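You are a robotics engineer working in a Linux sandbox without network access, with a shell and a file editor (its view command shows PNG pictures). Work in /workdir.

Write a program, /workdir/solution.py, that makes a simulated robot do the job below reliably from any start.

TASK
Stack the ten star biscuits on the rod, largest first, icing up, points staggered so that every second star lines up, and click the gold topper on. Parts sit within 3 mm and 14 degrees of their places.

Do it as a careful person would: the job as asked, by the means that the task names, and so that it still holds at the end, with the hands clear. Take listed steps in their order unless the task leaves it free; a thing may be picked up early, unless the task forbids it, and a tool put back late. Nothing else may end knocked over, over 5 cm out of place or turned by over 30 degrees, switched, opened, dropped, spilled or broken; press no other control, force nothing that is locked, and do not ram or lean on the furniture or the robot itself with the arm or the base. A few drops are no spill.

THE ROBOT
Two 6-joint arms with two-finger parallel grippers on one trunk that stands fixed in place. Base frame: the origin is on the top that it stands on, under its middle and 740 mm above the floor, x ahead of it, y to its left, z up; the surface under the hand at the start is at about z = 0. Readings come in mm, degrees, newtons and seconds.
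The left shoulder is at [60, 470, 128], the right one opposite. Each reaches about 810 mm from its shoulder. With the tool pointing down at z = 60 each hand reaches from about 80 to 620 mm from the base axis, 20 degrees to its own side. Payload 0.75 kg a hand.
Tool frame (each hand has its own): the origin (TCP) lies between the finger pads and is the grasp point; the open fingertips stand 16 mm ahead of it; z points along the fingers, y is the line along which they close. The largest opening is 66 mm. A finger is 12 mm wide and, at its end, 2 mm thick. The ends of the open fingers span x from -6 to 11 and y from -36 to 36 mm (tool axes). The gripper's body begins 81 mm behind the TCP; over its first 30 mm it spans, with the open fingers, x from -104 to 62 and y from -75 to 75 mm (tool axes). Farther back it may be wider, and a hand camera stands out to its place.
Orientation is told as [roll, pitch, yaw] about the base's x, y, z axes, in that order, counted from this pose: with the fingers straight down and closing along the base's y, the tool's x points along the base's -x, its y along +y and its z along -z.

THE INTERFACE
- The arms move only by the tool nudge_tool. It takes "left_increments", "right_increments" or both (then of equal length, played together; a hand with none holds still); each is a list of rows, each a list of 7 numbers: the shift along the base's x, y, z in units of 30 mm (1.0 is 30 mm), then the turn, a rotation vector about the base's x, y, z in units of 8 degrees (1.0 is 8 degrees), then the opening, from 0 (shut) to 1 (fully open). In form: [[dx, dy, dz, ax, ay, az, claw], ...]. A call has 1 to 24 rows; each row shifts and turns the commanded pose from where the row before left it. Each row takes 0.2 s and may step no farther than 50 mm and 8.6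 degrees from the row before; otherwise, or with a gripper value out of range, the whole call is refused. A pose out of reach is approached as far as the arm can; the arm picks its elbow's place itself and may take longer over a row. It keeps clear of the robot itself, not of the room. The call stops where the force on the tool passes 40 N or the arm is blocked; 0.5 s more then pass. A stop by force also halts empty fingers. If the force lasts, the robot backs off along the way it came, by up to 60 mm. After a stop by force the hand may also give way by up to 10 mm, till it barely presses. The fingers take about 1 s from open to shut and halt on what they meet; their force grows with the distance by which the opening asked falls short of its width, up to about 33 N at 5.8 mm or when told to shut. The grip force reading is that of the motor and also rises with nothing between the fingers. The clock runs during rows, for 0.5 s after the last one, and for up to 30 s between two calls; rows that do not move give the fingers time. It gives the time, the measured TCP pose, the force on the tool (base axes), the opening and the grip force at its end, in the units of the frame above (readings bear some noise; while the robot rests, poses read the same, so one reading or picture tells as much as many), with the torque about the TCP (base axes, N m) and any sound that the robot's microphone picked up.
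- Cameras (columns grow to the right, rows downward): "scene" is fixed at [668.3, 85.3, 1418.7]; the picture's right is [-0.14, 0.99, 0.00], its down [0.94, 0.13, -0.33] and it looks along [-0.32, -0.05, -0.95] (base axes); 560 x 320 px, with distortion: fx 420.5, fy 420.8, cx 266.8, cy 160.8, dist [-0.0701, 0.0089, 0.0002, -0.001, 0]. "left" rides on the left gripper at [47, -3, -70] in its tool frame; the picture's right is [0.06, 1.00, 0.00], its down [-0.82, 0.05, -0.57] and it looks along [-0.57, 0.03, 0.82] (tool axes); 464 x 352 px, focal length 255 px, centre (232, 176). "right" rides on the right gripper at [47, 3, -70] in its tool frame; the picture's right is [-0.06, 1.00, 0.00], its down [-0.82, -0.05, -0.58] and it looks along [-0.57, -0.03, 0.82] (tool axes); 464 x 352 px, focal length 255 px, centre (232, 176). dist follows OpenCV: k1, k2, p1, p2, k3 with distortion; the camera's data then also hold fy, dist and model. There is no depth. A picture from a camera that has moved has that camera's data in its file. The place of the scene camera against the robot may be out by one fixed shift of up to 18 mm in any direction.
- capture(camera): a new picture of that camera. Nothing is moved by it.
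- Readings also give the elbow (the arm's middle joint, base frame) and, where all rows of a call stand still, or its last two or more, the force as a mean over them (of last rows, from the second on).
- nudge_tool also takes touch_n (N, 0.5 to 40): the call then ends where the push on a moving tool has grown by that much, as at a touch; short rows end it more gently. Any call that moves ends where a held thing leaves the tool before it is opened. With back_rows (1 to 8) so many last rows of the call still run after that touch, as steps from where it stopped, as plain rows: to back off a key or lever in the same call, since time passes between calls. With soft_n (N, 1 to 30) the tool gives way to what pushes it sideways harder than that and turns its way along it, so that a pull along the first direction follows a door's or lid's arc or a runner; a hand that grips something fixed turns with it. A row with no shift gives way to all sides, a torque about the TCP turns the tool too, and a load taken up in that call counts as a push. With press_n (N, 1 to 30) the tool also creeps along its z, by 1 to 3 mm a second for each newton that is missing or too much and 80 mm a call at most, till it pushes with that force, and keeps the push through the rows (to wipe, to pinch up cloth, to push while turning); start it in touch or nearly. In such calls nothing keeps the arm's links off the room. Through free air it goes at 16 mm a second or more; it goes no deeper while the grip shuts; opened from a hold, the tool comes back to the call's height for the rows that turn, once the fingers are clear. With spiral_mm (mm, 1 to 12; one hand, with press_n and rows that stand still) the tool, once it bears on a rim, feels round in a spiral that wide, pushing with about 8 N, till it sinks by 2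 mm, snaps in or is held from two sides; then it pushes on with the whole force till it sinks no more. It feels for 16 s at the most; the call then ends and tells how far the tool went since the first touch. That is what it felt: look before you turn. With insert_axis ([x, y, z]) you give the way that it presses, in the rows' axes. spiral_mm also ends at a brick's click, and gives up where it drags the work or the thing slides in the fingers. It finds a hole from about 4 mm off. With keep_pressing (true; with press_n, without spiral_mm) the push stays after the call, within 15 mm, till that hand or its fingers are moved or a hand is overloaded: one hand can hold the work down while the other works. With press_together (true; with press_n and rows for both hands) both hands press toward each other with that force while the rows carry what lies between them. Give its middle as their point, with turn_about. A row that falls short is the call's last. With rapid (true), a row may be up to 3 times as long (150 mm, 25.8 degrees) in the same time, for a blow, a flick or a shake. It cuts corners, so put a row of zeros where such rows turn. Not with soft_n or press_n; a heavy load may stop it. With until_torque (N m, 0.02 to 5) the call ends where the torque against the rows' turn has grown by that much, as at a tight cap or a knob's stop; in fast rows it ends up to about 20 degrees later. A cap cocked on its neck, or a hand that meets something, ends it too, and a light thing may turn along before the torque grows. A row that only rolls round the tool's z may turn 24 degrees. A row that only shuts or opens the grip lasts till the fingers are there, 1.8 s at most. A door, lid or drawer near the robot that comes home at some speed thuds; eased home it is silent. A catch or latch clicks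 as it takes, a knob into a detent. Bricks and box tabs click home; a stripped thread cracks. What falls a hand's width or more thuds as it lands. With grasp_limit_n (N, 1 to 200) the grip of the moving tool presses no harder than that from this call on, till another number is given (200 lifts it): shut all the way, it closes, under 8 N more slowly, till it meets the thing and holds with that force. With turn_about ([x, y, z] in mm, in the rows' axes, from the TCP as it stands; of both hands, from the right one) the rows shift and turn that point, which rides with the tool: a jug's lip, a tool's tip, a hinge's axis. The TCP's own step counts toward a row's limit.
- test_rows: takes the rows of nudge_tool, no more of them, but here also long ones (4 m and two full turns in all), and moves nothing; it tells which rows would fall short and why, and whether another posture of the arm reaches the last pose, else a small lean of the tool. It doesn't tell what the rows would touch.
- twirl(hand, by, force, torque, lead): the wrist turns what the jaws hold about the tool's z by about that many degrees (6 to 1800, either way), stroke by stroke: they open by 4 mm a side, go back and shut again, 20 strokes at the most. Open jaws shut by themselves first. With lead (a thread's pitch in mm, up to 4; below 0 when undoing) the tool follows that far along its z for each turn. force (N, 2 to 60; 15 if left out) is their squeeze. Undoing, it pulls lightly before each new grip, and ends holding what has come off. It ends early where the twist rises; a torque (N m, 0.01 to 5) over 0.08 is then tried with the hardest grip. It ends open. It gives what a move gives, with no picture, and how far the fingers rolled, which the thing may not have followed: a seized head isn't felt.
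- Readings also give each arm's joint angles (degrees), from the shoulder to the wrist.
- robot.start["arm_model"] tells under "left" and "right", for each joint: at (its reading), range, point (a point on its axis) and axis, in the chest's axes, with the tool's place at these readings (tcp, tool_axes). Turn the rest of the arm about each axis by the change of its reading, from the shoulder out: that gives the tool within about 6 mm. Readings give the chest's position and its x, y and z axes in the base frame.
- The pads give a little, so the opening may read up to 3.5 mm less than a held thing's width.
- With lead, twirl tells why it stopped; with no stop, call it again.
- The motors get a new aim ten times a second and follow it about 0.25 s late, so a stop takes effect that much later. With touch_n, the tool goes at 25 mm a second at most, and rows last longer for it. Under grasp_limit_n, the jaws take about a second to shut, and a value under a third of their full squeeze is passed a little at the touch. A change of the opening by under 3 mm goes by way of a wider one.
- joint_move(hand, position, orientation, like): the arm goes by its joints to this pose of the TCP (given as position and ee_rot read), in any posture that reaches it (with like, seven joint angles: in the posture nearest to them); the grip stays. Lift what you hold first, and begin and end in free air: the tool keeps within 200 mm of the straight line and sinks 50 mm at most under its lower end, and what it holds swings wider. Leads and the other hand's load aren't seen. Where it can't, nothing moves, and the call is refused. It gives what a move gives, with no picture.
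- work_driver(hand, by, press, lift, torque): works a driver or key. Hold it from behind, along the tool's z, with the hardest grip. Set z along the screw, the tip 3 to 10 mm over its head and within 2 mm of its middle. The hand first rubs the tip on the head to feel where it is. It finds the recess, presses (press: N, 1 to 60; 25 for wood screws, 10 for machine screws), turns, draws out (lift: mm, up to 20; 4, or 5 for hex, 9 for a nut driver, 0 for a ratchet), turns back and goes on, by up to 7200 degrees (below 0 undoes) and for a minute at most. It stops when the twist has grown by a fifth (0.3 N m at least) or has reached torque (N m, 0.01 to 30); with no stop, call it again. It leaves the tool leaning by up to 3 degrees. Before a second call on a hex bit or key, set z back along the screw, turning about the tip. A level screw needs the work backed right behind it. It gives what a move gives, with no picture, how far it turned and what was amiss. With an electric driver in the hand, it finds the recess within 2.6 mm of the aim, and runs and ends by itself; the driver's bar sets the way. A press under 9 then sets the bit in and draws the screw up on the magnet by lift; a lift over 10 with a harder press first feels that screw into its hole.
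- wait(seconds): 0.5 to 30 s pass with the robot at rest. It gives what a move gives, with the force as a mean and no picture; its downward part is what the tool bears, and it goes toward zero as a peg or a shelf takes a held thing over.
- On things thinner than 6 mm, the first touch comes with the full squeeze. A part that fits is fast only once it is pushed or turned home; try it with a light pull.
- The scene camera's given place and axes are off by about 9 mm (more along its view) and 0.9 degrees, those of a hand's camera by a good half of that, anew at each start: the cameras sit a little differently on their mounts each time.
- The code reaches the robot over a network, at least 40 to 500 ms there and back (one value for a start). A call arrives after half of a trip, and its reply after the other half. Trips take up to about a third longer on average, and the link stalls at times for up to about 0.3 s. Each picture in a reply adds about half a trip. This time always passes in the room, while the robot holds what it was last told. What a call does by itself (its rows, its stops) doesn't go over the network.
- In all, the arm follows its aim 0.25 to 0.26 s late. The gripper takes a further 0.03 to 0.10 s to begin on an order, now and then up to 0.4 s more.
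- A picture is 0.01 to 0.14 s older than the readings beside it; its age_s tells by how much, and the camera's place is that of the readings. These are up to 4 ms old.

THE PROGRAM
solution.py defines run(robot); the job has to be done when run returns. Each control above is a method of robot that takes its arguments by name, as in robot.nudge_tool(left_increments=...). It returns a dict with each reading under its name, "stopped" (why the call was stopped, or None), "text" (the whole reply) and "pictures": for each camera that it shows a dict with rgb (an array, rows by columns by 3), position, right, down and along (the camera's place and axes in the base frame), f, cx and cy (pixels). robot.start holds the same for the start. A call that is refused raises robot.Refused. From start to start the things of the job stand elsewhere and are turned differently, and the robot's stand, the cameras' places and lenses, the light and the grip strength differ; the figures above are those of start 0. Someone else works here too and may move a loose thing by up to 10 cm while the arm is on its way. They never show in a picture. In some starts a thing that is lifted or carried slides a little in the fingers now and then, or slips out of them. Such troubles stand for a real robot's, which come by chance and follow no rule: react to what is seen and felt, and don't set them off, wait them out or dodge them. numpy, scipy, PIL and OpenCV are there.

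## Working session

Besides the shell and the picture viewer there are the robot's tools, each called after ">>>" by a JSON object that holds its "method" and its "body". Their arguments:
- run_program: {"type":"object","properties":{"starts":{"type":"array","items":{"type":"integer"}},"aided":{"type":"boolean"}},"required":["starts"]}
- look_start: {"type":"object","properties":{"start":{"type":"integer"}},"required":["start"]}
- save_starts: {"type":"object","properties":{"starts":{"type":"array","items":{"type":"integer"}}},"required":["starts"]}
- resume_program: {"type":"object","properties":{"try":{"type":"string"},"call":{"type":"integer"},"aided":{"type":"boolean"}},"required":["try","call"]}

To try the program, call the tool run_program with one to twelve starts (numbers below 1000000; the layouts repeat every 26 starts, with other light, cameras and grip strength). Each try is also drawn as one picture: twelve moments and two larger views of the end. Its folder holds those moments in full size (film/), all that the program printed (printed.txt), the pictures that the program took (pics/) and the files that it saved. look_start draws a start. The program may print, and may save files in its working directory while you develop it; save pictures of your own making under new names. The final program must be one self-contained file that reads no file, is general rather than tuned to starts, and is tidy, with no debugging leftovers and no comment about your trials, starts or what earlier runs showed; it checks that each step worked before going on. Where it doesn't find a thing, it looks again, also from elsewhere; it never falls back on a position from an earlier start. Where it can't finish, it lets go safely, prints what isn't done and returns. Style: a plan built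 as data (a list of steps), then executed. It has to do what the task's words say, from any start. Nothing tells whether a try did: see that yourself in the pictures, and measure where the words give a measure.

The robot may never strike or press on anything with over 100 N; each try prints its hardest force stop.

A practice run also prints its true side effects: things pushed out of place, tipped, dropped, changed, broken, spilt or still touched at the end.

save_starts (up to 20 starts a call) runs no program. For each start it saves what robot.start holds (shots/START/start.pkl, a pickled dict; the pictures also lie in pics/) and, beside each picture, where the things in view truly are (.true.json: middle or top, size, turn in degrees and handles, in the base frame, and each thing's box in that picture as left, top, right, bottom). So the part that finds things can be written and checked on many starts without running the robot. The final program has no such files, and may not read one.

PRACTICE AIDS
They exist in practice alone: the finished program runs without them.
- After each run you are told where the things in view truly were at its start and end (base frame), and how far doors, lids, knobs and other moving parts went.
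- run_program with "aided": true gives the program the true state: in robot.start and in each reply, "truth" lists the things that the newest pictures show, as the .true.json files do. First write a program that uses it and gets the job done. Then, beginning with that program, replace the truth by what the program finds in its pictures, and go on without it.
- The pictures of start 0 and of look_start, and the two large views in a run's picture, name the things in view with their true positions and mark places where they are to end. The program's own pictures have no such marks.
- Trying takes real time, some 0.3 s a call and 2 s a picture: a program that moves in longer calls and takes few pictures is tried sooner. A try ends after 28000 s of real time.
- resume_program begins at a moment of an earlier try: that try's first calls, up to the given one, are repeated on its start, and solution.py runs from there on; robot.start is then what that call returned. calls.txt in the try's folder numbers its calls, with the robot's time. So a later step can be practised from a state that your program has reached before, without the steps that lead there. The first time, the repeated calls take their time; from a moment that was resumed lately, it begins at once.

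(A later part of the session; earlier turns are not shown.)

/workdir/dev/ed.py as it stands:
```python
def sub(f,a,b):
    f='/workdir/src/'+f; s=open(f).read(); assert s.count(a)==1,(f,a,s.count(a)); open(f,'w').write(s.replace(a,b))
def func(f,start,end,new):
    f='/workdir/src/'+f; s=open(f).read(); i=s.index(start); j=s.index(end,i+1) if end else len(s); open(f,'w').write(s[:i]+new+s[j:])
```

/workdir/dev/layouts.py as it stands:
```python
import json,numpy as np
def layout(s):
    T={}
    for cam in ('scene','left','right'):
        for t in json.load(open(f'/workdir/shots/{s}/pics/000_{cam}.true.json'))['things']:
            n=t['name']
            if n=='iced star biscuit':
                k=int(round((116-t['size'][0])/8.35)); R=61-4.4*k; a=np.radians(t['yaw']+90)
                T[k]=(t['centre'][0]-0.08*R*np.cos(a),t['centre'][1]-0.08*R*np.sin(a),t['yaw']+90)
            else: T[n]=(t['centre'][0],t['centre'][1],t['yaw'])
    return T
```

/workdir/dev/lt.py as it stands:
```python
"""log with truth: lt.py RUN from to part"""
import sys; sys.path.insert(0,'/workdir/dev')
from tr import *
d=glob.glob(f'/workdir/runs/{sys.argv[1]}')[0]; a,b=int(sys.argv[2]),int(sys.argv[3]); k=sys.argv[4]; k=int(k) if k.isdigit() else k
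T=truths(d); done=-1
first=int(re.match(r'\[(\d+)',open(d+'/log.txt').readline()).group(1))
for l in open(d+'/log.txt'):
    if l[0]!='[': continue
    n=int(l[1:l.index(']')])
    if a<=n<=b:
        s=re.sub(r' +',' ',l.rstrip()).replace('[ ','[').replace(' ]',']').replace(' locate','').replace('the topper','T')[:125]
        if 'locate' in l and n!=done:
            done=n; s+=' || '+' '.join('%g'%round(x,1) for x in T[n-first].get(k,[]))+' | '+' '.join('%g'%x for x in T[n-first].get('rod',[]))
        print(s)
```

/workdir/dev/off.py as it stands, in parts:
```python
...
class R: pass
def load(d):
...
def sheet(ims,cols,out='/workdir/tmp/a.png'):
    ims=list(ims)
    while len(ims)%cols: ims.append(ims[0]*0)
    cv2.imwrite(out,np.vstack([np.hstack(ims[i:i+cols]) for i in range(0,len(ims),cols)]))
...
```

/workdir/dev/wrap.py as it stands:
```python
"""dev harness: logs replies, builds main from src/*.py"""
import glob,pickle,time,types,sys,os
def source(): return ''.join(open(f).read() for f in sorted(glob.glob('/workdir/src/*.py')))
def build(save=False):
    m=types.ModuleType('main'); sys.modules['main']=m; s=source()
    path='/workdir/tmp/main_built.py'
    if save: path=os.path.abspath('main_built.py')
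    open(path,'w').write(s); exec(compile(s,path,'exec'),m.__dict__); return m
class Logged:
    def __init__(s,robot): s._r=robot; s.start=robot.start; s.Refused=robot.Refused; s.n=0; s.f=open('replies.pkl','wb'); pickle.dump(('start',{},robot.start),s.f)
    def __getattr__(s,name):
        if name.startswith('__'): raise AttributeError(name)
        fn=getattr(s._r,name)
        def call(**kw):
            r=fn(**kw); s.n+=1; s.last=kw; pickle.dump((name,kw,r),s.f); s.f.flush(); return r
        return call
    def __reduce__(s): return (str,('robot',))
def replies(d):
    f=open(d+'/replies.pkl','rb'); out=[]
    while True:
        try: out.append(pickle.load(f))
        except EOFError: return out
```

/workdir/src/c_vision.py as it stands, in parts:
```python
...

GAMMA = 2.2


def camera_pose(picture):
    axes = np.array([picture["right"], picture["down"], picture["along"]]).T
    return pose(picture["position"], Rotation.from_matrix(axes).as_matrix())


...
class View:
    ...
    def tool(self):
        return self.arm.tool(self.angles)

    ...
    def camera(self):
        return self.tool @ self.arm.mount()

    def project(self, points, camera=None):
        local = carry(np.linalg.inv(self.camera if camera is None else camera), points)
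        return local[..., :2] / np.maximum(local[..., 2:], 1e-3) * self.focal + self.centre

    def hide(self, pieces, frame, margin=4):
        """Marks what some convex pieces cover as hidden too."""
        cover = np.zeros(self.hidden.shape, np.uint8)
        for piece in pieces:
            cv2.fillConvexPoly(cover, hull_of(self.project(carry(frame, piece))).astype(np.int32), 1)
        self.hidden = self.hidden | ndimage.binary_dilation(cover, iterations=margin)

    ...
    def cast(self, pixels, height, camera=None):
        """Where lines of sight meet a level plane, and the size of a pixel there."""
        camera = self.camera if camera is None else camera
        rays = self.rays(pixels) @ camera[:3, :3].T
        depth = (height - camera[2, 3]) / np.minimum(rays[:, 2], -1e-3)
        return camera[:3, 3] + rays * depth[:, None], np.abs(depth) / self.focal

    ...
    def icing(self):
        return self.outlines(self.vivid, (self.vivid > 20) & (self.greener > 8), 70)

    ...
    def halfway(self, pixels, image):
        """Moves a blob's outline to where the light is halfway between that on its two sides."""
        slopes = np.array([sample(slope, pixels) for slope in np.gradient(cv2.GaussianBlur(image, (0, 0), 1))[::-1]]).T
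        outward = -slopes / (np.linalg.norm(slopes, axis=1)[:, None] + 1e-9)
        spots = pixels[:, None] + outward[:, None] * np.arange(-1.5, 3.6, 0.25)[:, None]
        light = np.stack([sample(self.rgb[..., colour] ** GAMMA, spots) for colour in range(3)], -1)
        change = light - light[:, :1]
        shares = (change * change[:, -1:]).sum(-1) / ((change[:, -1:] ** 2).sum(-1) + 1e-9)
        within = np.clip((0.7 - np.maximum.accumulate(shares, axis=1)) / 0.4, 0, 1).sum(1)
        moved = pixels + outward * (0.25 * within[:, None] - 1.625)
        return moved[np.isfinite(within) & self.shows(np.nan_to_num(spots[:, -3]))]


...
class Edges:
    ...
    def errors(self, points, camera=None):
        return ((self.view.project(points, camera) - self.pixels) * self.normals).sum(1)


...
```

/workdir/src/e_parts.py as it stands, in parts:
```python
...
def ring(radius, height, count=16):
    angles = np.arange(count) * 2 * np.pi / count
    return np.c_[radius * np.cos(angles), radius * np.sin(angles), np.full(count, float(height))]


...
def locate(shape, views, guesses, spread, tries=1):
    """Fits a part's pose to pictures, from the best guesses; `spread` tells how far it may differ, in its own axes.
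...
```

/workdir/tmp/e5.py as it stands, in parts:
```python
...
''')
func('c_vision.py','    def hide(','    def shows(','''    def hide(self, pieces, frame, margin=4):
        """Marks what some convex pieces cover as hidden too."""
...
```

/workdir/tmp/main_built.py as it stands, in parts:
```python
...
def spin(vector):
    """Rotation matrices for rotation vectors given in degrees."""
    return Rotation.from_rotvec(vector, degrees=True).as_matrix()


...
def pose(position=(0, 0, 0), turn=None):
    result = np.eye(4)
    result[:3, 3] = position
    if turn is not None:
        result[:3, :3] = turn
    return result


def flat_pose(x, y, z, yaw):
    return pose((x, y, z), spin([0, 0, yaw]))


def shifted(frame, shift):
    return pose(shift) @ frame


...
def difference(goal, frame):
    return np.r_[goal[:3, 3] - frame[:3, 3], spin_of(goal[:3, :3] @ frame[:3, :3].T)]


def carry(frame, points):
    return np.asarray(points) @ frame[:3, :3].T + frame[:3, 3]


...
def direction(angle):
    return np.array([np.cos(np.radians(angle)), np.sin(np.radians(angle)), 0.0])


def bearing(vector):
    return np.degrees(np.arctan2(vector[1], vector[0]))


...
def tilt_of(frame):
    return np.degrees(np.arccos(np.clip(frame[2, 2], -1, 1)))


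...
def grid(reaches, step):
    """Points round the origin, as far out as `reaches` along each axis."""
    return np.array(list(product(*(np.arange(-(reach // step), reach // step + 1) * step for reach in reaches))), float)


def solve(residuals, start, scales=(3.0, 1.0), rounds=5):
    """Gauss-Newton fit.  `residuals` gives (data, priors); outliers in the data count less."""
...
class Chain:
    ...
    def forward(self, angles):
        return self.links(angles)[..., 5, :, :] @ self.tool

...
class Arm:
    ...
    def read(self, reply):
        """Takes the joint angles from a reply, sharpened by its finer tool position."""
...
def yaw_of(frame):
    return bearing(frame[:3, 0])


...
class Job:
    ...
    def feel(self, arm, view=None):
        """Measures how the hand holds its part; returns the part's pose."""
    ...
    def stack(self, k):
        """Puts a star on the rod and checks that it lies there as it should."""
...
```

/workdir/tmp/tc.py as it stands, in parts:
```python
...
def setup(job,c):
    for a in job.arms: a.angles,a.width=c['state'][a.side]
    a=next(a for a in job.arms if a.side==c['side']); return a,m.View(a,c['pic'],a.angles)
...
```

```bash
cd /workdir; python - <<'E'
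import sys; sys.path.insert(0,'dev')
from ed import *
sub('c_vision.py','GAMMA = 2.2\n\n\n','')
sub('c_vision.py','self.rgb[..., colour] ** GAMMA','self.rgb[..., colour]')
s=open('src/e_parts.py').read()
s+='''

def fit_stub(views, star):
    """Fits the rod's tip, where it sticks out of the last star, to its rim against the icing."""
    near, arc = star[:3, 3] + [0, 0, ROD_TOP - BASE_TOP - THICK * (STARS - 1)], np.linspace(-80, 80, 17)
    rims = [np.array([direction(bearing(near - view.camera[:3, 3]) + turn) for turn in arc]) for view in views]
    shift = np.zeros(3)
    for reach in (3, 1.5):
        found = []
        for view, rim in zip(views, rims):
            points = near + 3.6 * rim - [0, 0, 0.7]
            edges = view.edges(view.vivid, points + shift, np.cross([0, 0, 1], rim), reach, view.camera)
            behind = carry(np.linalg.inv(star), view.cast(edges.pixels, star[2, 3] + THICK)[0])
            found.append((edges, points, (edges.strength > 5) & (np.hypot(*behind.T[:2]) > ICING_HOLE + 0.8)))
        shift[:2] = solve(lambda v: (np.concatenate([edges.errors(points + [*v, 0])[used] / 0.4
                                                     for edges, points, used in found]), v / 0.7), shift[:2], (reach, 1.5))
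    return near + shift
'''
open('src/e_parts.py','w').write(s)
E
cat > tmp/td.py <<'E'
import sys; sys.path.insert(0,'/workdir/tmp')
from tc import *
ims=[]
for s,job,caps in D:
    star=job.stars[-1]
    for i,c in enumerate(caps):
        if c['rod'] is None or c['loc'] is None: continue
        vs=[]
        for cc in (caps[i-1],c):
            a,v=setup(job,cc); l=cc['loc']; v.hide(job.topper.pieces,m.flat_pose(*l[:3],l[5])); vs.append(v)
        G=job.room.stack[star]; g=[m.shifted(G,x) for x in m.grid((10,10,4),2)]
        F,sh=m.locate(star,vs,g,[4,4,4,.5,.5,4]); tip=m.fit_stub(vs,F)
        each=[]
        for v in vs:
            f,_=m.locate(star,[v],[F],[2,2,.05,.3,.3,2]); t=m.fit_stub([v],f); each.append((t-f[:3,3])[:2])
        T=c['T']; tr=(T['rod'][:2]-T[9][:2]) if 9 in T and 'rod' in T else None
        print(s,c['n'],'sh %.2f'%sh,'z %.1f'%(tip[2]),'old',(c['rod'][:3]-tip).round(1),'stub-star',(tip-F[:3,3])[:2],*each,'true',tr)
        if len(ims)<16 and c['n']<560:
          for v in vs:
            p=v.project([tip])[0].astype(int); im=cv2.copyMakeBorder(v.rgb.astype(np.uint8)[:,:,::-1],60,60,60,60,0)[p[1]+35:p[1]+85,p[0]+35:p[0]+85]
            im=cv2.resize(im,None,fx=6,fy=6,interpolation=cv2.INTER_CUBIC)
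            for q in (v.project(tip+m.ring(3.6,-.7,24))-[p[0]-25,p[1]-25])*6: cv2.circle(im,(int(q[0]),int(q[1])),1,(255,0,0),-1)
            ims.append(im)
sheet(ims,4)
E
python tmp/td.py
```

```text
2 472 sh 0.92 z 151.7 old [ 0.4  0.1 -0.5] stub-star [-0.59  0.04] [-0.47  0.1 ] [-0.65  0.2 ] true [-0.65 -0.53]
2 582 sh 0.91 z 151.2 old [0.4 0.2 0.6] stub-star [-0.36 -0.54] [-0.21 -0.62] [-0.42 -0.33] true [ 0.35 -0.56]
3 465 sh 0.88 z 152.2 old [-0.2  0.  -0.7] stub-star [ 0.09 -0.81] [-0.01 -0.66] [ 0.05 -0.94] true [ 0.12 -0.47]
3 488 sh 0.89 z 152.0 old [ 0.4 -0.6 -0.3] stub-star [-0.27 -0.22] [-0.36 -0.29] [ 0.03 -0.36] true [ 0.12 -0.47]
3 512 sh 0.93 z 151.5 old [-0.2 -0.4  4. ] stub-star [-0.01 -0.43] [-0.14 -0.41] [ 0.   -0.54] true [ 0.12 -0.47]
3 557 sh 0.88 z 152.5 old [ 0.2 -0.6  0.1] stub-star [0.14 0.53] [0.18 0.52] [0.38 0.23] true [0.14 0.52]
16 528 sh 0.87 z 154.0 old [-0.  -0.4 -0.7] stub-star [0.55 0.05] [0.51 0.2 ] [ 0.4  -0.08] true [0.41 0.34]
16 566 sh 0.83 z 152.1 old [ 2.  -0.6 -0.6] stub-star [ 0.66 -0.21] [0.15 0.06] [ 0.86 -0.13] true [0.41 0.34]
18 488 sh 0.61 z 149.1 old [ 0.6 -2.2  0.4] stub-star [0.52 0.22] [ 0.96 -0.55] [0.49 0.33] true [0.22 0.47]
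18 544 sh 0.92 z 151.8 old [ 0.4  0.2 -1.1] stub-star [0.2 0.2] [0.51 0.47] [0.21 0.33] true [0.22 0.47]
19 488 sh 0.88 z 153.4 old [-1.7  3.  -1.5] stub-star [ 0.72 -0.86] [ 1.01 -0.84] [ 0.4  -0.82] true [ 0.21 -1.3 ]
19 544 sh 0.90 z 153.1 old [-1.6  2.9 -1.2] stub-star [ 0.63 -0.77] [ 0.81 -0.63] [ 0.34 -0.93] true [ 0.21 -1.3 ]
19 600 sh 0.90 z 153.1 old [-1.7  3.  -1. ] stub-star [ 0.69 -0.7 ] [ 0.85 -0.71] [ 0.35 -0.78] true [ 0.21 -1.3 ]
19 656 sh 0.90 z 153.7 old [-1.7  2.6 -2.1] stub-star [ 0.63 -0.79] [ 0.76 -0.69] [ 0.34 -0.92] true [ 0.21 -1.3 ]
19 712 sh 0.91 z 153.6 old [-0.   0.3 -1.9] stub-star [ 0.62 -0.58] [ 0.62 -0.43] [ 0.21 -0.64] true [ 0.21 -1.3 ]
20 473 sh 0.97 z 152.7 old [-0.  -0.1 -1.2] stub-star [-0.29 -0.27] [-0.33 -0.32] [-0.23 -0.42] true [-0.53 -0.37]
22 487 sh 0.93 z 152.3 old [ 0.1  0.3 -0. ] stub-star [ 0.13 -0.33] [ 0.15 -0.38] [ 0.01 -0.1 ] true [ 0.22 -0.53]
24 465 sh 0.94 z 153.6 old [0.4 0.4 0.2] stub-star [-0.36 -0.42] [-0.35 -0.39] [-0.36 -0.3 ] true [-1.06 -0.29]
24 502 sh 0.96 z 152.7 old [-0.4 -1.1  0.8] stub-star [ 0.42 -0.15] [ 0.36 -0.12] [ 0.43 -0.43] true [-0.12 -0.29]
24 573 sh 0.96 z 152.7 old [-0.5 -0.9  0.5] stub-star [ 0.28 -0.56] [ 0.21 -0.6 ] [ 0.26 -0.74] true [-0.06 -1.29]
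25 468 sh 0.94 z 152.3 old [0.3 0.  4.5] stub-star [-0.35  0.27] [-0.29  0.27] [-0.39  0.36] true [-0.54 -0.25]
25 475 sh 0.93 z 151.2 old [ 0.2 -0.1  3.4] stub-star [-0.29  0.23] [-0.18  0.27] [-0.42  0.29] true [-0.54 -0.25]
25 482 sh 0.94 z 151.3 old [ 0.3 -0.1  2.9] stub-star [-0.27  0.23] [-0.19  0.19] [-0.37  0.36] true [-0.54 -0.25]
25 489 sh 0.94 z 151.8 old [ 0.2 -0.1  3.7] stub-star [-0.33  0.3 ] [-0.25  0.28] [-0.5   0.49] true [-0.54 -0.25]
25 496 sh 0.94 z 151.9 old [ 0.1 -0.1  3.8] stub-star [-0.31  0.29] [-0.17  0.25] [-0.44  0.49] true [-0.54 -0.25]
```

View /workdir/tmp/a.png

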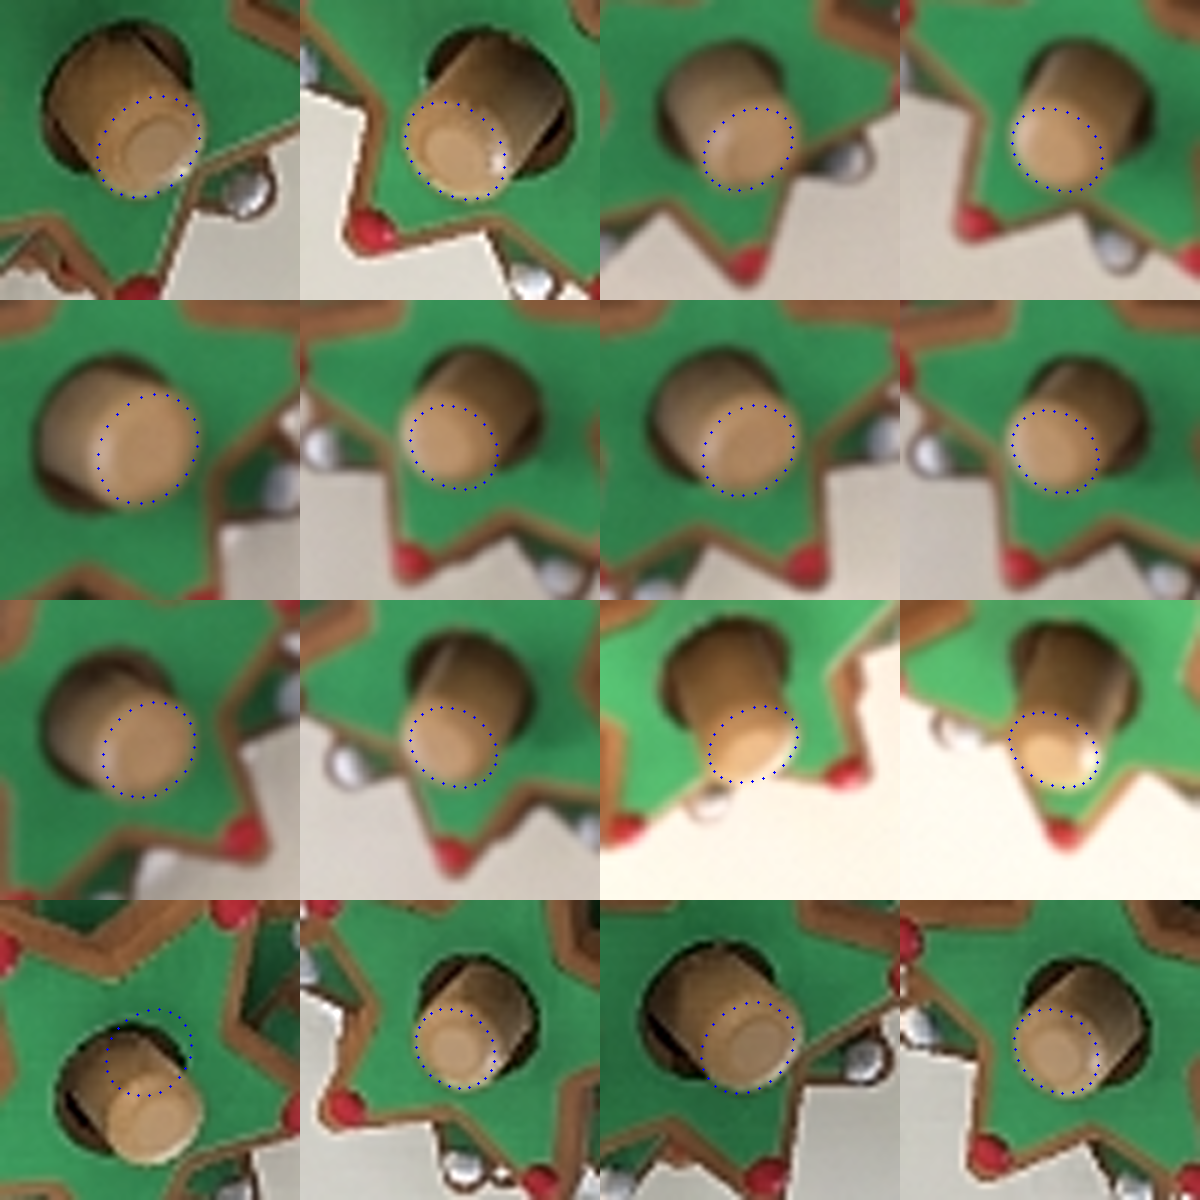

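```bash
cd /workdir; cat > tmp/te.py <<'E'
import sys; sys.path.insert(0,'/workdir/dev')
from off import *
for s in (18,19,23,3):
    d=f'runs/047_start{s}'; f=open(d+'/replies.pkl','rb'); i=-1; rows=[]
    while True:
        try: name,kw,r=pickle.load(f)
        except EOFError: break
        i+=1
        if name=='start':
            rb=R(); rb.start=r; arms={k:m.Arm(rb,k) for k in('left','right')}
        elif name=='capture':
            a=arms[kw['camera']]; p=r['pictures'][a.side]; e=m.difference(m.camera_pose(p),a.chain.forward(a.angles)@a.lens)
            rows.append((i,a.side=='left',*e,p.get('age_s',np.nan)))
        else:
            for a in arms.values(): a.read(r)
    A=np.array(rows)
    for side in (0,1):
        B=A[A[:,1]==side]; med=np.median(B[:,2:8],0); e=B[:,2:8]-med; dp=np.linalg.norm(e[:,:3],axis=1); da=np.linalg.norm(e[:,3:],axis=1)
        print(s,side,len(B),'med',med,'pos pct',np.percentile(dp,[50,90,99]),'ang',np.percentile(da,[50,90,99]),[(int(b[0]),round(p,1),round(a,2),b[8]) for b,p,a in zip(B,dp,da) if p>1.3 or a>.3])
print(p.keys(), r.keys())
E
python tmp/te.py | sed 's/np.float64//g'; python dev/lt.py 047_start18 483 489 top
```

```text
18 0 115 med [ 0.5   0.59 -0.03  0.03 -0.01 -0.02] pos pct [0.57 1.05 1.84] ang [0.06 0.22 0.4 ] [(37, (1.1), (0.48), (0.043)), (55, (1.9), (0.27), (0.037)), (66, (1.4), (0.27), (0.02)), (145, (0.8), (0.4), (0.026)), (391, (1.5), (0.16), (0.017)), (499, (0.3), (0.33), (0.048)), (521, (1.9), (0.24), (0.044)), (535, (1.6), (0.39), (0.035)), (537, (0.6), (0.37), (0.023))]
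18 1 80 med [ 0.65 -0.85  0.05 -0.02  0.02 -0.02] pos pct [0.69 1.69 2.45] ang [0.05 0.11 0.21] [(6, (1.9), (0.06), (0.041)), (18, (1.5), (0.08), (0.033)), (223, (2.0), (0.08), (0.053)), (266, (2.5), (0.04), (0.026)), (268, (2.4), (0.02), (0.04)), (276, (2.4), (0.11), (0.022)), (278, (1.5), (0.09), (0.049)), (280, (1.6), (0.03), (0.045)), (282, (1.7), (0.19), (0.038)), (288, (1.7), (0.04), (0.051)), (290, (1.7), (0.08), (0.035)), (292, (1.3), (0.11), (0.024)), (294, (1.6), (0.05), (0.025)), (301, (1.7), (0.1), (0.021)), (345, (1.4), (0.09), (0.045)), (373, (2.2), (0.14), (0.029)), (483, (1.4), (0.06), (0.023)), (544, (1.3), (0.07), (0.044))]
19 0 179 med [-0.24 -0.01  0.04  0.04 -0.07 -0.01] pos pct [0.31 0.55 0.88] ang [0.08 0.16 0.25] [(107, (1.4), (0.25), (0.101))]
19 1 105 med [ 0.41  1.31 -0.52  0.05  0.07 -0.04] pos pct [0.69 1.45 1.67] ang [0.07 0.12 0.19] [(4, (1.6), (0.09), (0.099)), (6, (2.1), (0.13), (0.13)), (10, (1.6), (0.15), (0.112)), (18, (1.4), (0.2), (0.102)), (24, (1.4), (0.1), (0.123)), (118, (1.6), (0.15), (0.122)), (120, (1.6), (0.14), (0.118)), (122, (1.5), (0.11), (0.104)), (128, (1.6), (0.1), (0.115)), (155, (1.4), (0.06), (0.105)), (320, (1.6), (0.14), (0.116)), (412, (1.3), (0.1), (0.127)), (595, (1.5), (0.12), (0.125)), (651, (1.7), (0.09), (0.102)), (707, (1.6), (0.07), (0.123))]
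23 0 44 med [-0.25  0.29 -0.1  -0.02 -0.02  0.  ] pos pct [0.4  0.68 0.89] ang [0.05 0.15 0.3 ] [(45, (0.5), (0.36), (0.045))]
23 1 56 med [ 0.52  1.03 -0.74  0.   -0.   -0.02] pos pct [0.46 1.67 2.16] ang [0.05 0.13 0.26] [(4, (1.8), (0.08), (0.038)), (6, (2.2), (0.11), (0.018)), (8, (1.7), (0.03), (0.037)), (10, (1.6), (0.02), (0.047)), (12, (1.6), (0.06), (0.039)), (16, (1.5), (0.15), (0.046)), (18, (1.9), (0.08), (0.046)), (20, (1.4), (0.06), (0.044)), (24, (1.6), (0.18), (0.047)), (26, (2.0), (0.07), (0.038)), (142, (1.5), (0.07), (0.042)), (179, (2.2), (0.27), (0.018))]
3 0 99 med [ 0.41  0.22 -0.1  -0.   -0.01  0.01] pos pct [0.4  0.66 1.42] ang [0.04 0.09 0.21] [(71, (2.0), (0.05), (0.014)), (75, (1.4), (0.05), (0.015))]
3 1 103 med [ 0.16 -0.65  0.15  0.06 -0.02 -0.01] pos pct [0.54 1.06 1.66] ang [0.05 0.12 0.29] [(6, (1.7), (0.13), (0.035)), (14, (1.0), (0.33), (0.018)), (18, (1.7), (0.04), (0.034)), (24, (1.6), (0.13), (0.039)), (328, (1.3), (0.09), (0.045)), (495, (1.3), (0.22), (0.029)), (497, (1.5), (0.04), (0.037))]
dict_keys(['position', 'right', 'down', 'along', 'f', 'cx', 'cy', 'age_s', 'rgb']) dict_keys(['stopped', 'text', 'taken', 'truth', 'pictures'])
[483] T [110.5 -51.1 43.4 0.4 0.1 -0.5] 1.00 in hand [11.8 -0. -38.4 0.1 -24.1 -0.2] w 9.2 || 110 -53 67 179 0 | 260 -5 77 -91 0
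[486] T [225.9 -28.3 175.2 0.7 2.8 -59.] 1.00 in hand [11.4 0. -38.1 -0.1 -24. 0.2] w 9.2 || 224 -28 196 120 3 | 260 -5 77 -91 0
[488] T [290.4 22. 179.7 -0.6 2.3 -60.1] 0.97 in hand [11.2 -0.2 -37.8 -0.4 -23.9 1.1] w 9.2 || 291 16 203 118 2 | 260 -5 77 -91 0
[488] rod [260.82 -3.98 149.45] share [0.38 0.32]
```

```bash
cd /workdir; cat > tmp/tf.py <<'E'
import sys; sys.path.insert(0,'/workdir/tmp')
from tc import *
for s,job,caps in D:
    star=job.stars[-1]
    for i,c in enumerate(caps):
        if c['rod'] is None or c['loc'] is None or (s in(19,25) and c['n'] not in(488,712,468)): continue
        o=[]
        for cc in (caps[i-1],c):
            a,v=setup(job,cc); l=cc['loc']; v.hide(job.topper.pieces,m.flat_pose(*l[:3],l[5]))
            G=job.room.stack[star]; g=[m.shifted(G,x) for x in m.grid((10,10,4),2)]
            F,sh=m.locate(star,[v],g,[4,4,4,.5,.5,4]); o+=[(F[:3,3]-np.r_[cc['T']['rod'][:2],130]).round(1),a.angles.round().astype(int)]
        print(s,c['n'],a.side[0],*o)
    if s==18: print([a.calibration for a in job.arms])
E
python tmp/tf.py
```

```text
2 472 l [-4.9  0.3  1.1] [79 31 49 -4 93  8] [-2.9  1.2  1.8] [69 28 53 -2 90 -3]
2 582 l [-5.2  0.8  1.2] [79 25 60 -3 85  8] [-2.9  1.2  1.6] [69 27 55 -2 88 -3]
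3 465 r [-6.7 -4.1  1.3] [70 24 60  2 87 -4] [-8.1 -3.5  1. ] [81 25 59  2 87  8]
3 488 r [-6.8 -3.4  0.9] [ 70  38  37   3 104  12] [-8.4 -3.4  1.4] [ 80  40  32   4 107  23]
3 512 r [-6.9 -3.9  0.8] [ 70  32  49   4 100  13] [-8.5 -3.   1.4] [ 80  40  31   4 107  23]
3 557 r [-7.3 -4.7  1.6] [ 70  32  47   5 102  27] [-8.6 -4.2  1.3] [81 33 44 -1 96 38]
16 528 l [-1.1 -1.4  2.3] [70 31 50 -4 85 10] [-0.1 -0.1  3.4] [60 26 58  1 81  0]
16 566 r [-1.6 -3.   2.4] [58 24 60  1 88 -1] [-3.1 -1.5  1.5] [69 25 58  0 88  9]
18 488 l [ 0.8 -0.4  5. ] [ 70  49  14   7 117  13] [0.6 5.7 2.7] [ 61  34  41   6 104   2]
18 544 l [-1.4  4.7  1.7] [ 71  36  41   4 103  -3] [1.2 5.6 4.1] [ 61  38  32   4 106 -13]
[array([ 0.39, -0.16, -0.09, -4.36,  1.25, -1.14,  0.75,  1.25, -0.46, -1.72, -3.57, -0.66, -3.91,  2.06, -1.03,  0.09,  0.15, -0.09]), array([-0.06, -0.47,  0.13,  3.01, -1.86, -3.09,  0.43,  0.45, -0.66,  1.72,  3.57,  0.59, -6.67, -4.64, 14.74, -0.02, -0.59, -0.51])]
19 488 l [-4.1  1.1  3.3] [70 16 72 -4 83 11] [-2.1  1.9  3.3] [57 12 77 -1 80 -1]
19 712 l [-3.7  0.8  3.2] [69 18 70 -3 84 11] [-2.   1.9  3.7] [57 16 70 -1 86 -1]
20 473 r [0.6 3.6 2.5] [55 16 71 -1 84 -4] [-1.3  4.2  2.8] [67 13 75 -2 84  8]
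22 487 l [0.7 5.7 2.1] [79 20 66  4 88  4] [2.4 6.6 2. ] [68 19 69  5 86 -7]
24 465 l [0.6 0.2 3.3] [73 34 44  1 96 -2] [2.6 0.5 3.6] [ 64  41  30   2 101 -12]
24 502 r [ 2.1 -1.9  3.3] [62 20 65  0 88  1] [-0.3 -1.2  3.4] [73 19 67 -1 89 12]
24 573 r [ 2.6 -1.8  3.6] [61 15 72  2 84  0] [ 0.5 -0.5  2.7] [72 18 70  0 85 12]
25 468 l [-5.4 -1.4  2.4] [82  9 82 -5 84  5] [-3.2 -0.6  2.9] [70  6 85 -4 82 -7]
```

```bash
cd /workdir; cat > tmp/tg.py <<'E'
import sys; sys.path.insert(0,'/workdir/tmp')
from tc import *
allr=[]
for s,job,caps in D:
    if s==25: continue
    star=job.stars[-1]; top=job.topper; job.witness=None
    for i,c in enumerate(caps):
        if c['rod'] is not None and c['loc'] is not None:
            vs=[]
            for cc in (caps[i-1],c):
                a,v=setup(job,cc); l=cc['loc']; v.hide(top.pieces,m.flat_pose(*l[:3],l[5])); vs.append(v)
            G=job.room.stack[star]; g=[m.shifted(G,x) for x in m.grid((10,10,4),2)]
            F,sh=m.locate(star,vs,g,[4,4,4,.5,.5,4]); tip=m.fit_stub(vs,F); holder=a; a.part=top
            # in-hand pose: rotation from the log of the first pick, position from own camera
            a.held=np.linalg.inv(a.tool())@m.pose(l[:3],m.spin([*l[3:5],0])@m.spin([0,0,l[5]])); job.witness=None; job.feel(a,vs[-1] if 0 else setup(job,c)[1]); own=a.held.copy()
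        elif c['rod'] is not None:
            w,v=setup(job,c)
            W,sh=m.locate(star,[v],[m.shifted(F,x) for x in m.grid((12,12,6),2)],[5,5,1,.5,.5,4]); w.calibration[9:12]+=F[:3,3]-W[:3,3]; job.witness=w
            print(s,c['n'],'tie',(F[:3,3]-W[:3,3]).round(1),'sh %.2f'%sh); rows=[]
        elif job.witness and c['side']==job.witness.side:
            w,v=setup(job,c); T=c['T']
            if holder.width>20: P,sh=m.locate(top,[v],[last],[3,.1,3,.2,8,3]); tag='rel'
            else:
                try: P=last=job.feel(holder,v); tag=''
                except m.Trouble: print('  lost',c['n']); continue
            if 'top' not in T or 'rod' not in T: continue
            h=m.direction(m.yaw_of(P)); mid=m.carry(P,[0,0,23])-tip; tr=T['top'][:3]-T['rod'][:3]-[0,0,76]
            rows.append((c['n'],(mid-tr)@h,(mid-tr)[2],m.tilt_of(P),T['top'][4],m.difference(holder.held,own)[4])); allr.append(rows[-1])
            if tag: print('   released depth %.1f tilt %.1f'%((tip-P[:3,3])[2],m.tilt_of(P)),T['top'][2])
            if i+1==len(caps) or caps[i+1]['side']!=c['side'] or tag:
                A=np.array(rows); print('   dx %.1f±%.1f dz %.1f±%.1f'%(A[:,1].mean(),A[:,1].std(),A[:,2].mean(),A[:,2].std()),'tilt',' '.join('%.0f/%.0f'%tuple(r[3:5]) for r in A[:14])); print('   pitch',' '.join('%.0f'%r[5] for r in A))
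E
python tmp/tg.py
```

```text
2 475 tie [ 4.1  2.4 -6.8] sh 0.78
   dx -0.3±0.5 dz 0.2±0.5 tilt 1/1 2/1 1/2 2/0 2/0 2/0 3/0 2/4 2/2 2/1 2/1 2/1 2/2 2/1
   pitch 2 2 2 2 2 2 2 1 1 2 2 2 2 1 2 2 2 2 2 1 1 1 1
2 585 tie [ 0.3  0.1 -0.8] sh 0.80
   released depth 9.5 tilt 1.8 166.0
   dx -0.5±0.3 dz 0.4±0.6 tilt 1/4 1/2 1/2 1/2 1/1 1/1 2/1 2/0
   pitch 1 -0 -0 -0 -0 -0 0 0
3 468 tie [-8.7 -0.4  3.4] sh 0.68
   dx -1.6±0.6 dz 0.8±0.7 tilt 1/2 1/1 2/2 4/3
   pitch 0 -0 -0 1
3 515 tie [ 6.2 -2.9 -5.3] sh 0.80
   dx -0.4±0.7 dz 1.4±0.4 tilt 6/7 6/8 8/8 0/1 1/0 1/0 1/0 1/0 1/0 1/1 1/1
   pitch 7 5 6 11 5 0 -3 1 -3 -5 -4
3 560 tie [-5.4  3.8  5.3] sh 0.63
   dx -1.1±0.4 dz 0.6±0.5 tilt 2/2 1/1 5/6 1/3 2/3 2/3 2/3 2/2 2/0 2/0 2/0 0/0 2/1 2/2
   pitch 1 1 1 3 3 2 2 2 3 8 8 8 9 8 8
16 531 tie [ 6.8  2.2 -2.8] sh 0.80
   released depth 9.8 tilt 1.0 166.0
   dx -0.2±0.2 dz 0.4±0.4 tilt 1/2 1/1 1/1 0/1 0/1 1/0 1/0 1/0
   pitch -0 -1 -1 -1 -0 -3 -2 -2
   released depth 11.0 tilt 3.2 166.0
   dx -0.4±0.6 dz 0.2±0.6 tilt 1/2 1/1 1/1 0/1 0/1 1/0 1/0 1/0 3/0
   pitch -0 -1 -1 -1 -0 -3 -2 -2 -2
   released depth 9.6 tilt 8.4 166.0
   dx -0.1±1.1 dz 0.2±0.6 tilt 1/2 1/1 1/1 0/1 0/1 1/0 1/0 1/0 3/0 8/0
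   pitch -0 -1 -1 -1 -0 -3 -2 -2 -2 -2
   released depth 8.6 tilt 3.3 196.0
   dx -0.1±1.1 dz -2.4±8.3 tilt 1/2 1/1 1/1 0/1 0/1 1/0 1/0 1/0 3/0 8/0 3/0
   pitch -0 -1 -1 -1 -0 -3 -2 -2 -2 -2 -2
   released depth 9.2 tilt 0.9 197.0
   dx -3.4±10.9 dz -4.7±11.1 tilt 1/2 1/1 1/1 0/1 0/1 1/0 1/0 1/0 3/0 8/0 3/0 1/1
   pitch -0 -1 -1 -1 -0 -3 -2 -2 -2 -2 -2 -2
16 569 tie [ 1.6  5.  -1.5] sh 0.87
   released depth 8.8 tilt 0.2 166.0
   dx -0.1±0.3 dz 0.7±0.5 tilt 1/1 0/1 1/1 3/4 3/4 3/4 3/4 3/4 0/0
   pitch 2 1 2 0 0 0 0 0 0
18 547 tie [-1.5 -3.7  2.7] sh 0.78
   released depth 9.3 tilt 0.5 166.0
   dx -0.6±0.3 dz 0.4±0.3 tilt 1/1 0/0 0/0 0/0 0/0 1/0 1/0 1/0 1/0
   pitch 1 0 0 0 0 1 0 0 0
19 715 tie [ 0.6 -0.7  0.9] sh 0.88
   released depth 8.6 tilt 1.3 166.0
   dx 0.7±0.3 dz -0.1±0.7 tilt 3/4 2/3 2/3 2/3 2/3 2/2 2/2 2/2 1/0
   pitch -1 -1 -1 -1 -1 -1 -1 -1 -1
20 476 tie [-10.1   6.3   5.4] sh 0.68
   released depth 9.0 tilt 1.4 166.0
   dx 0.8±0.5 dz 0.6±0.7 tilt 2/2 1/1 0/1 1/2 2/2 2/2 2/2 2/2 2/2 1/0
   pitch -0 -1 -0 -1 -1 -1 -0 -0 -1 -1
22 490 tie [ 4.8  4.1 -5.1] sh 0.80
   released depth 10.0 tilt 1.5 166.0
   dx -0.1±0.5 dz 0.0±0.6 tilt 2/1 2/0 2/0 3/1 3/1 3/0 1/0
   pitch 3 2 2 3 3 2 2
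24 468 tie [-3.9 -1.8  3.1] sh 0.78
   released depth 8.5 tilt 0.7 166.0
   dx -0.3±0.4 dz 1.1±0.3 tilt 1/2 0/0 0/0 0/1 1/1 0/0 1/0 1/0
   pitch 0 0 0 1 1 1 1 1
   released depth 4.5 tilt 0.2 166.0
   dx -0.2±0.6 dz 1.6±1.4 tilt 1/2 0/0 0/0 0/1 1/1 0/0 1/0 1/0 0/0
   pitch 0 0 0 1 1 1 1 1 1
   released depth 5.6 tilt 7.3 166.0
   dx -0.1±0.6 dz 1.9±1.5 tilt 1/2 0/0 0/0 0/1 1/1 0/0 1/0 1/0 0/0 7/0
   pitch 0 0 0 1 1 1 1 1 1 1
   released depth 8.3 tilt 6.5 195.0
   dx 0.5±1.8 dz -0.8±8.6 tilt 1/2 0/0 0/0 0/1 1/1 0/0 1/0 1/0 0/0 7/0 7/0
   pitch 0 0 0 1 1 1 1 1 1 1 1
   released depth 9.2 tilt 0.7 202.0
   dx -1.1±5.5 dz -3.7±12.5 tilt 1/2 0/0 0/0 0/1 1/1 0/0 1/0 1/0 0/0 7/0 7/0 1/2
   pitch 0 0 0 1 1 1 1 1 1 1 1 1
24 505 tie [-5.   0.   4.7] sh 0.83
   dx 0.3±0.3 dz 0.0±0.3 tilt 1/2 0/1 0/1 1/1 1/1 2/1 1/2 1/1 1/1 1/1 1/1 1/0 1/1 2/1
   pitch 1 0 0 -0 1 0 0 -0 0 0 1 0 0 1
24 576 tie [ 3.3 -2.6 -3.1] sh 0.83
   released depth 9.8 tilt 0.5 166.0
   dx 0.1±0.1 dz 0.1±0.4 tilt 2/3 2/2 2/2 2/1 2/1 2/1 0/0
   pitch -0 -0 -0 -0 -1 -1 -1
```

```bash
cd /workdir; sed -i 's/m.grid((12,12,6),2)\],\[5,5,1,.5,.5,4\])/m.grid((14,14,0),2)],[5,5,.01,.3,.3,4])/; s/P,sh=m.locate(top,\[v\],\[last\],\[3,.1,3,.2,8,3\]); tag=.rel./P,sh=m.locate(top,[v],[m.flat_pose(*tip[:2],tip[2]-9.5,m.yaw_of(last))],[2,.02,3,.2,8,3]); tag="rel"; job.witness=None/' tmp/tg.py; python tmp/tg.py | grep -v pitch | cut -c1-120
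```

```text
2 475 tie [-3.6 -3.5 -0. ] sh 0.82
   dx -0.0±0.5 dz 1.2±0.5 tilt 1/1 1/1 1/2 1/0 1/0 1/0 2/0 2/4 1/2 0/1 1/1 1/1 1/2 0/1
2 585 tie [-0.6 -1.   0. ] sh 0.70
   released depth 8.8 tilt 1.5 166.0
   dx -0.1±0.3 dz 0.6±0.5 tilt 2/4 2/2 1/2 1/2 0/1 0/1 0/1 1/0
3 468 tie [-4.5 -3.2  0. ] sh 0.75
   dx -1.0±0.6 dz 0.9±0.6 tilt 1/2 1/1 2/2 4/3
3 515 tie [ 0.1  1.4 -0. ] sh 0.77
   dx -0.4±0.7 dz 1.5±0.5 tilt 6/7 5/8 8/8 0/1 0/0 1/0 2/0 1/0 1/0 1/1 1/1
3 560 tie [ 0.2 -1.3  0. ] sh 0.73
   dx -0.7±0.4 dz 0.5±0.4 tilt 3/2 2/1 6/6 2/3 2/3 2/3 2/3 2/2 1/0 1/0 1/0 1/0 2/1 3/2
16 531 tie [ 3.5  0.7 -0. ] sh 0.83
   released depth 9.1 tilt 0.5 166.0
   dx -0.3±0.2 dz 0.9±0.4 tilt 2/2 1/1 1/1 1/1 1/1 1/0 1/0 0/0
16 569 tie [0.  2.6 0. ] sh 0.87
   released depth 9.2 tilt 0.1 166.0
   dx 0.1±0.3 dz 0.7±0.4 tilt 0/1 0/1 1/1 3/4 4/4 4/4 3/4 3/4 0/0
18 547 tie [ 2.  -1.9 -0. ] sh 0.75
   released depth 9.5 tilt 0.2 166.0
   dx -0.6±0.2 dz 0.3±0.3 tilt 1/1 0/0 0/0 0/0 0/0 1/0 1/0 1/0 0/0
19 715 tie [1.5 0.2 0. ] sh 0.87
   released depth 9.2 tilt 0.9 166.0
   dx 0.7±0.3 dz -0.2±0.6 tilt 3/4 2/3 2/3 2/3 2/3 2/2 2/2 2/2 1/0
20 476 tie [-3.7  1.6  0. ] sh 0.82
   released depth 8.7 tilt 1.3 166.0
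   dx 1.2±0.4 dz 1.0±0.5 tilt 1/2 1/1 1/1 2/2 3/2 3/2 3/2 4/2 3/2 1/0
22 490 tie [ 0.4 -1.1  0. ] sh 0.85
   released depth 9.1 tilt 1.6 166.0
   dx 0.2±0.3 dz 0.6±0.7 tilt 0/1 1/0 1/0 3/1 2/1 2/0 2/0
24 468 tie [ 0.   0.3 -0. ] sh 0.80
   released depth 9.0 tilt 0.5 166.0
   dx -0.5±0.4 dz 1.1±0.2 tilt 1/2 0/0 1/0 1/1 1/1 0/0 1/0 1/0
24 505 tie [0.7 0.7 0. ] sh 0.87
   dx 0.2±0.4 dz -0.1±0.3 tilt 1/2 0/1 0/1 1/1 0/1 2/1 0/2 1/1 0/1 1/1 0/1 1/0 1/1 2/1
24 576 tie [-0.1  0.2  0. ] sh 0.85
   released depth 9.9 tilt 0.5 166.0
   dx 0.1±0.1 dz 0.1±0.4 tilt 2/3 2/2 2/2 2/1 2/1 2/1 1/0
```

```bash
cd /workdir; python - <<'E'
import numpy as np
from itertools import product
def grid(reaches, step): return np.array(list(product(*(np.arange(-(reach // step), reach // step + 1) * step for reach in reaches))), float)
for catch,sx,sy,p in ((1.5,2.4,1.6,.92),(1.2,1.7,1.2,.75),(1.2,1.5,1.1,.7),(1.1,1.5,1.1,.7)):
    spots = grid((4.5, 4.5, 0), 0.25)
    odds = (1 + ((spots[:, 0] + 0.05) / sx) ** 2 + (spots[:, 1] / sy) ** 2) ** -3
    hits = np.exp(-(np.linalg.norm(spots[:, None, :2] - spots[:, :2], axis=2) / catch) ** 4)
    o=[]
    for _ in range(14):
        i=(hits @ odds).argmax(); o.append('(%g,%g)'%tuple(spots[i,:2])); odds *= 1 - p * hits[i]
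    print(*o)
E
```

```text
(0,0) (-1.25,0) (1.5,0) (0,-1.5) (0,1.5) (-2.5,0) (2.5,0) (-2,-1.75) (-2,1.75) (2,-1.75) (2,1.75) (-3.75,0) (3.75,0) (0,0)
(0,0) (-0.25,0) (1,0) (-1.25,0) (0.5,-0.75) (0,1) (-1.5,-0.5) (1.75,0.25) (-1.5,1) (-0.25,-1.5) (1,1.25) (2,-1) (-2.5,-0.25) (-0.75,1.5)
(0,0) (-0.25,0) (0.75,0) (-1,0) (1,0) (-1.25,0) (0,-1.25) (0,1.25) (1.75,0) (-2,0) (-0.75,-1.25) (-0.75,1.25) (1.5,-1) (1.5,1.25)
(0,0) (-0.25,0) (0.75,0) (-1,0) (1,0) (-0.75,-0.75) (-0.5,1) (0.75,-1) (-1.75,0.25) (1,1) (2,-0.25) (-1,-1.25) (-0.5,1.25) (-2.25,0)
```

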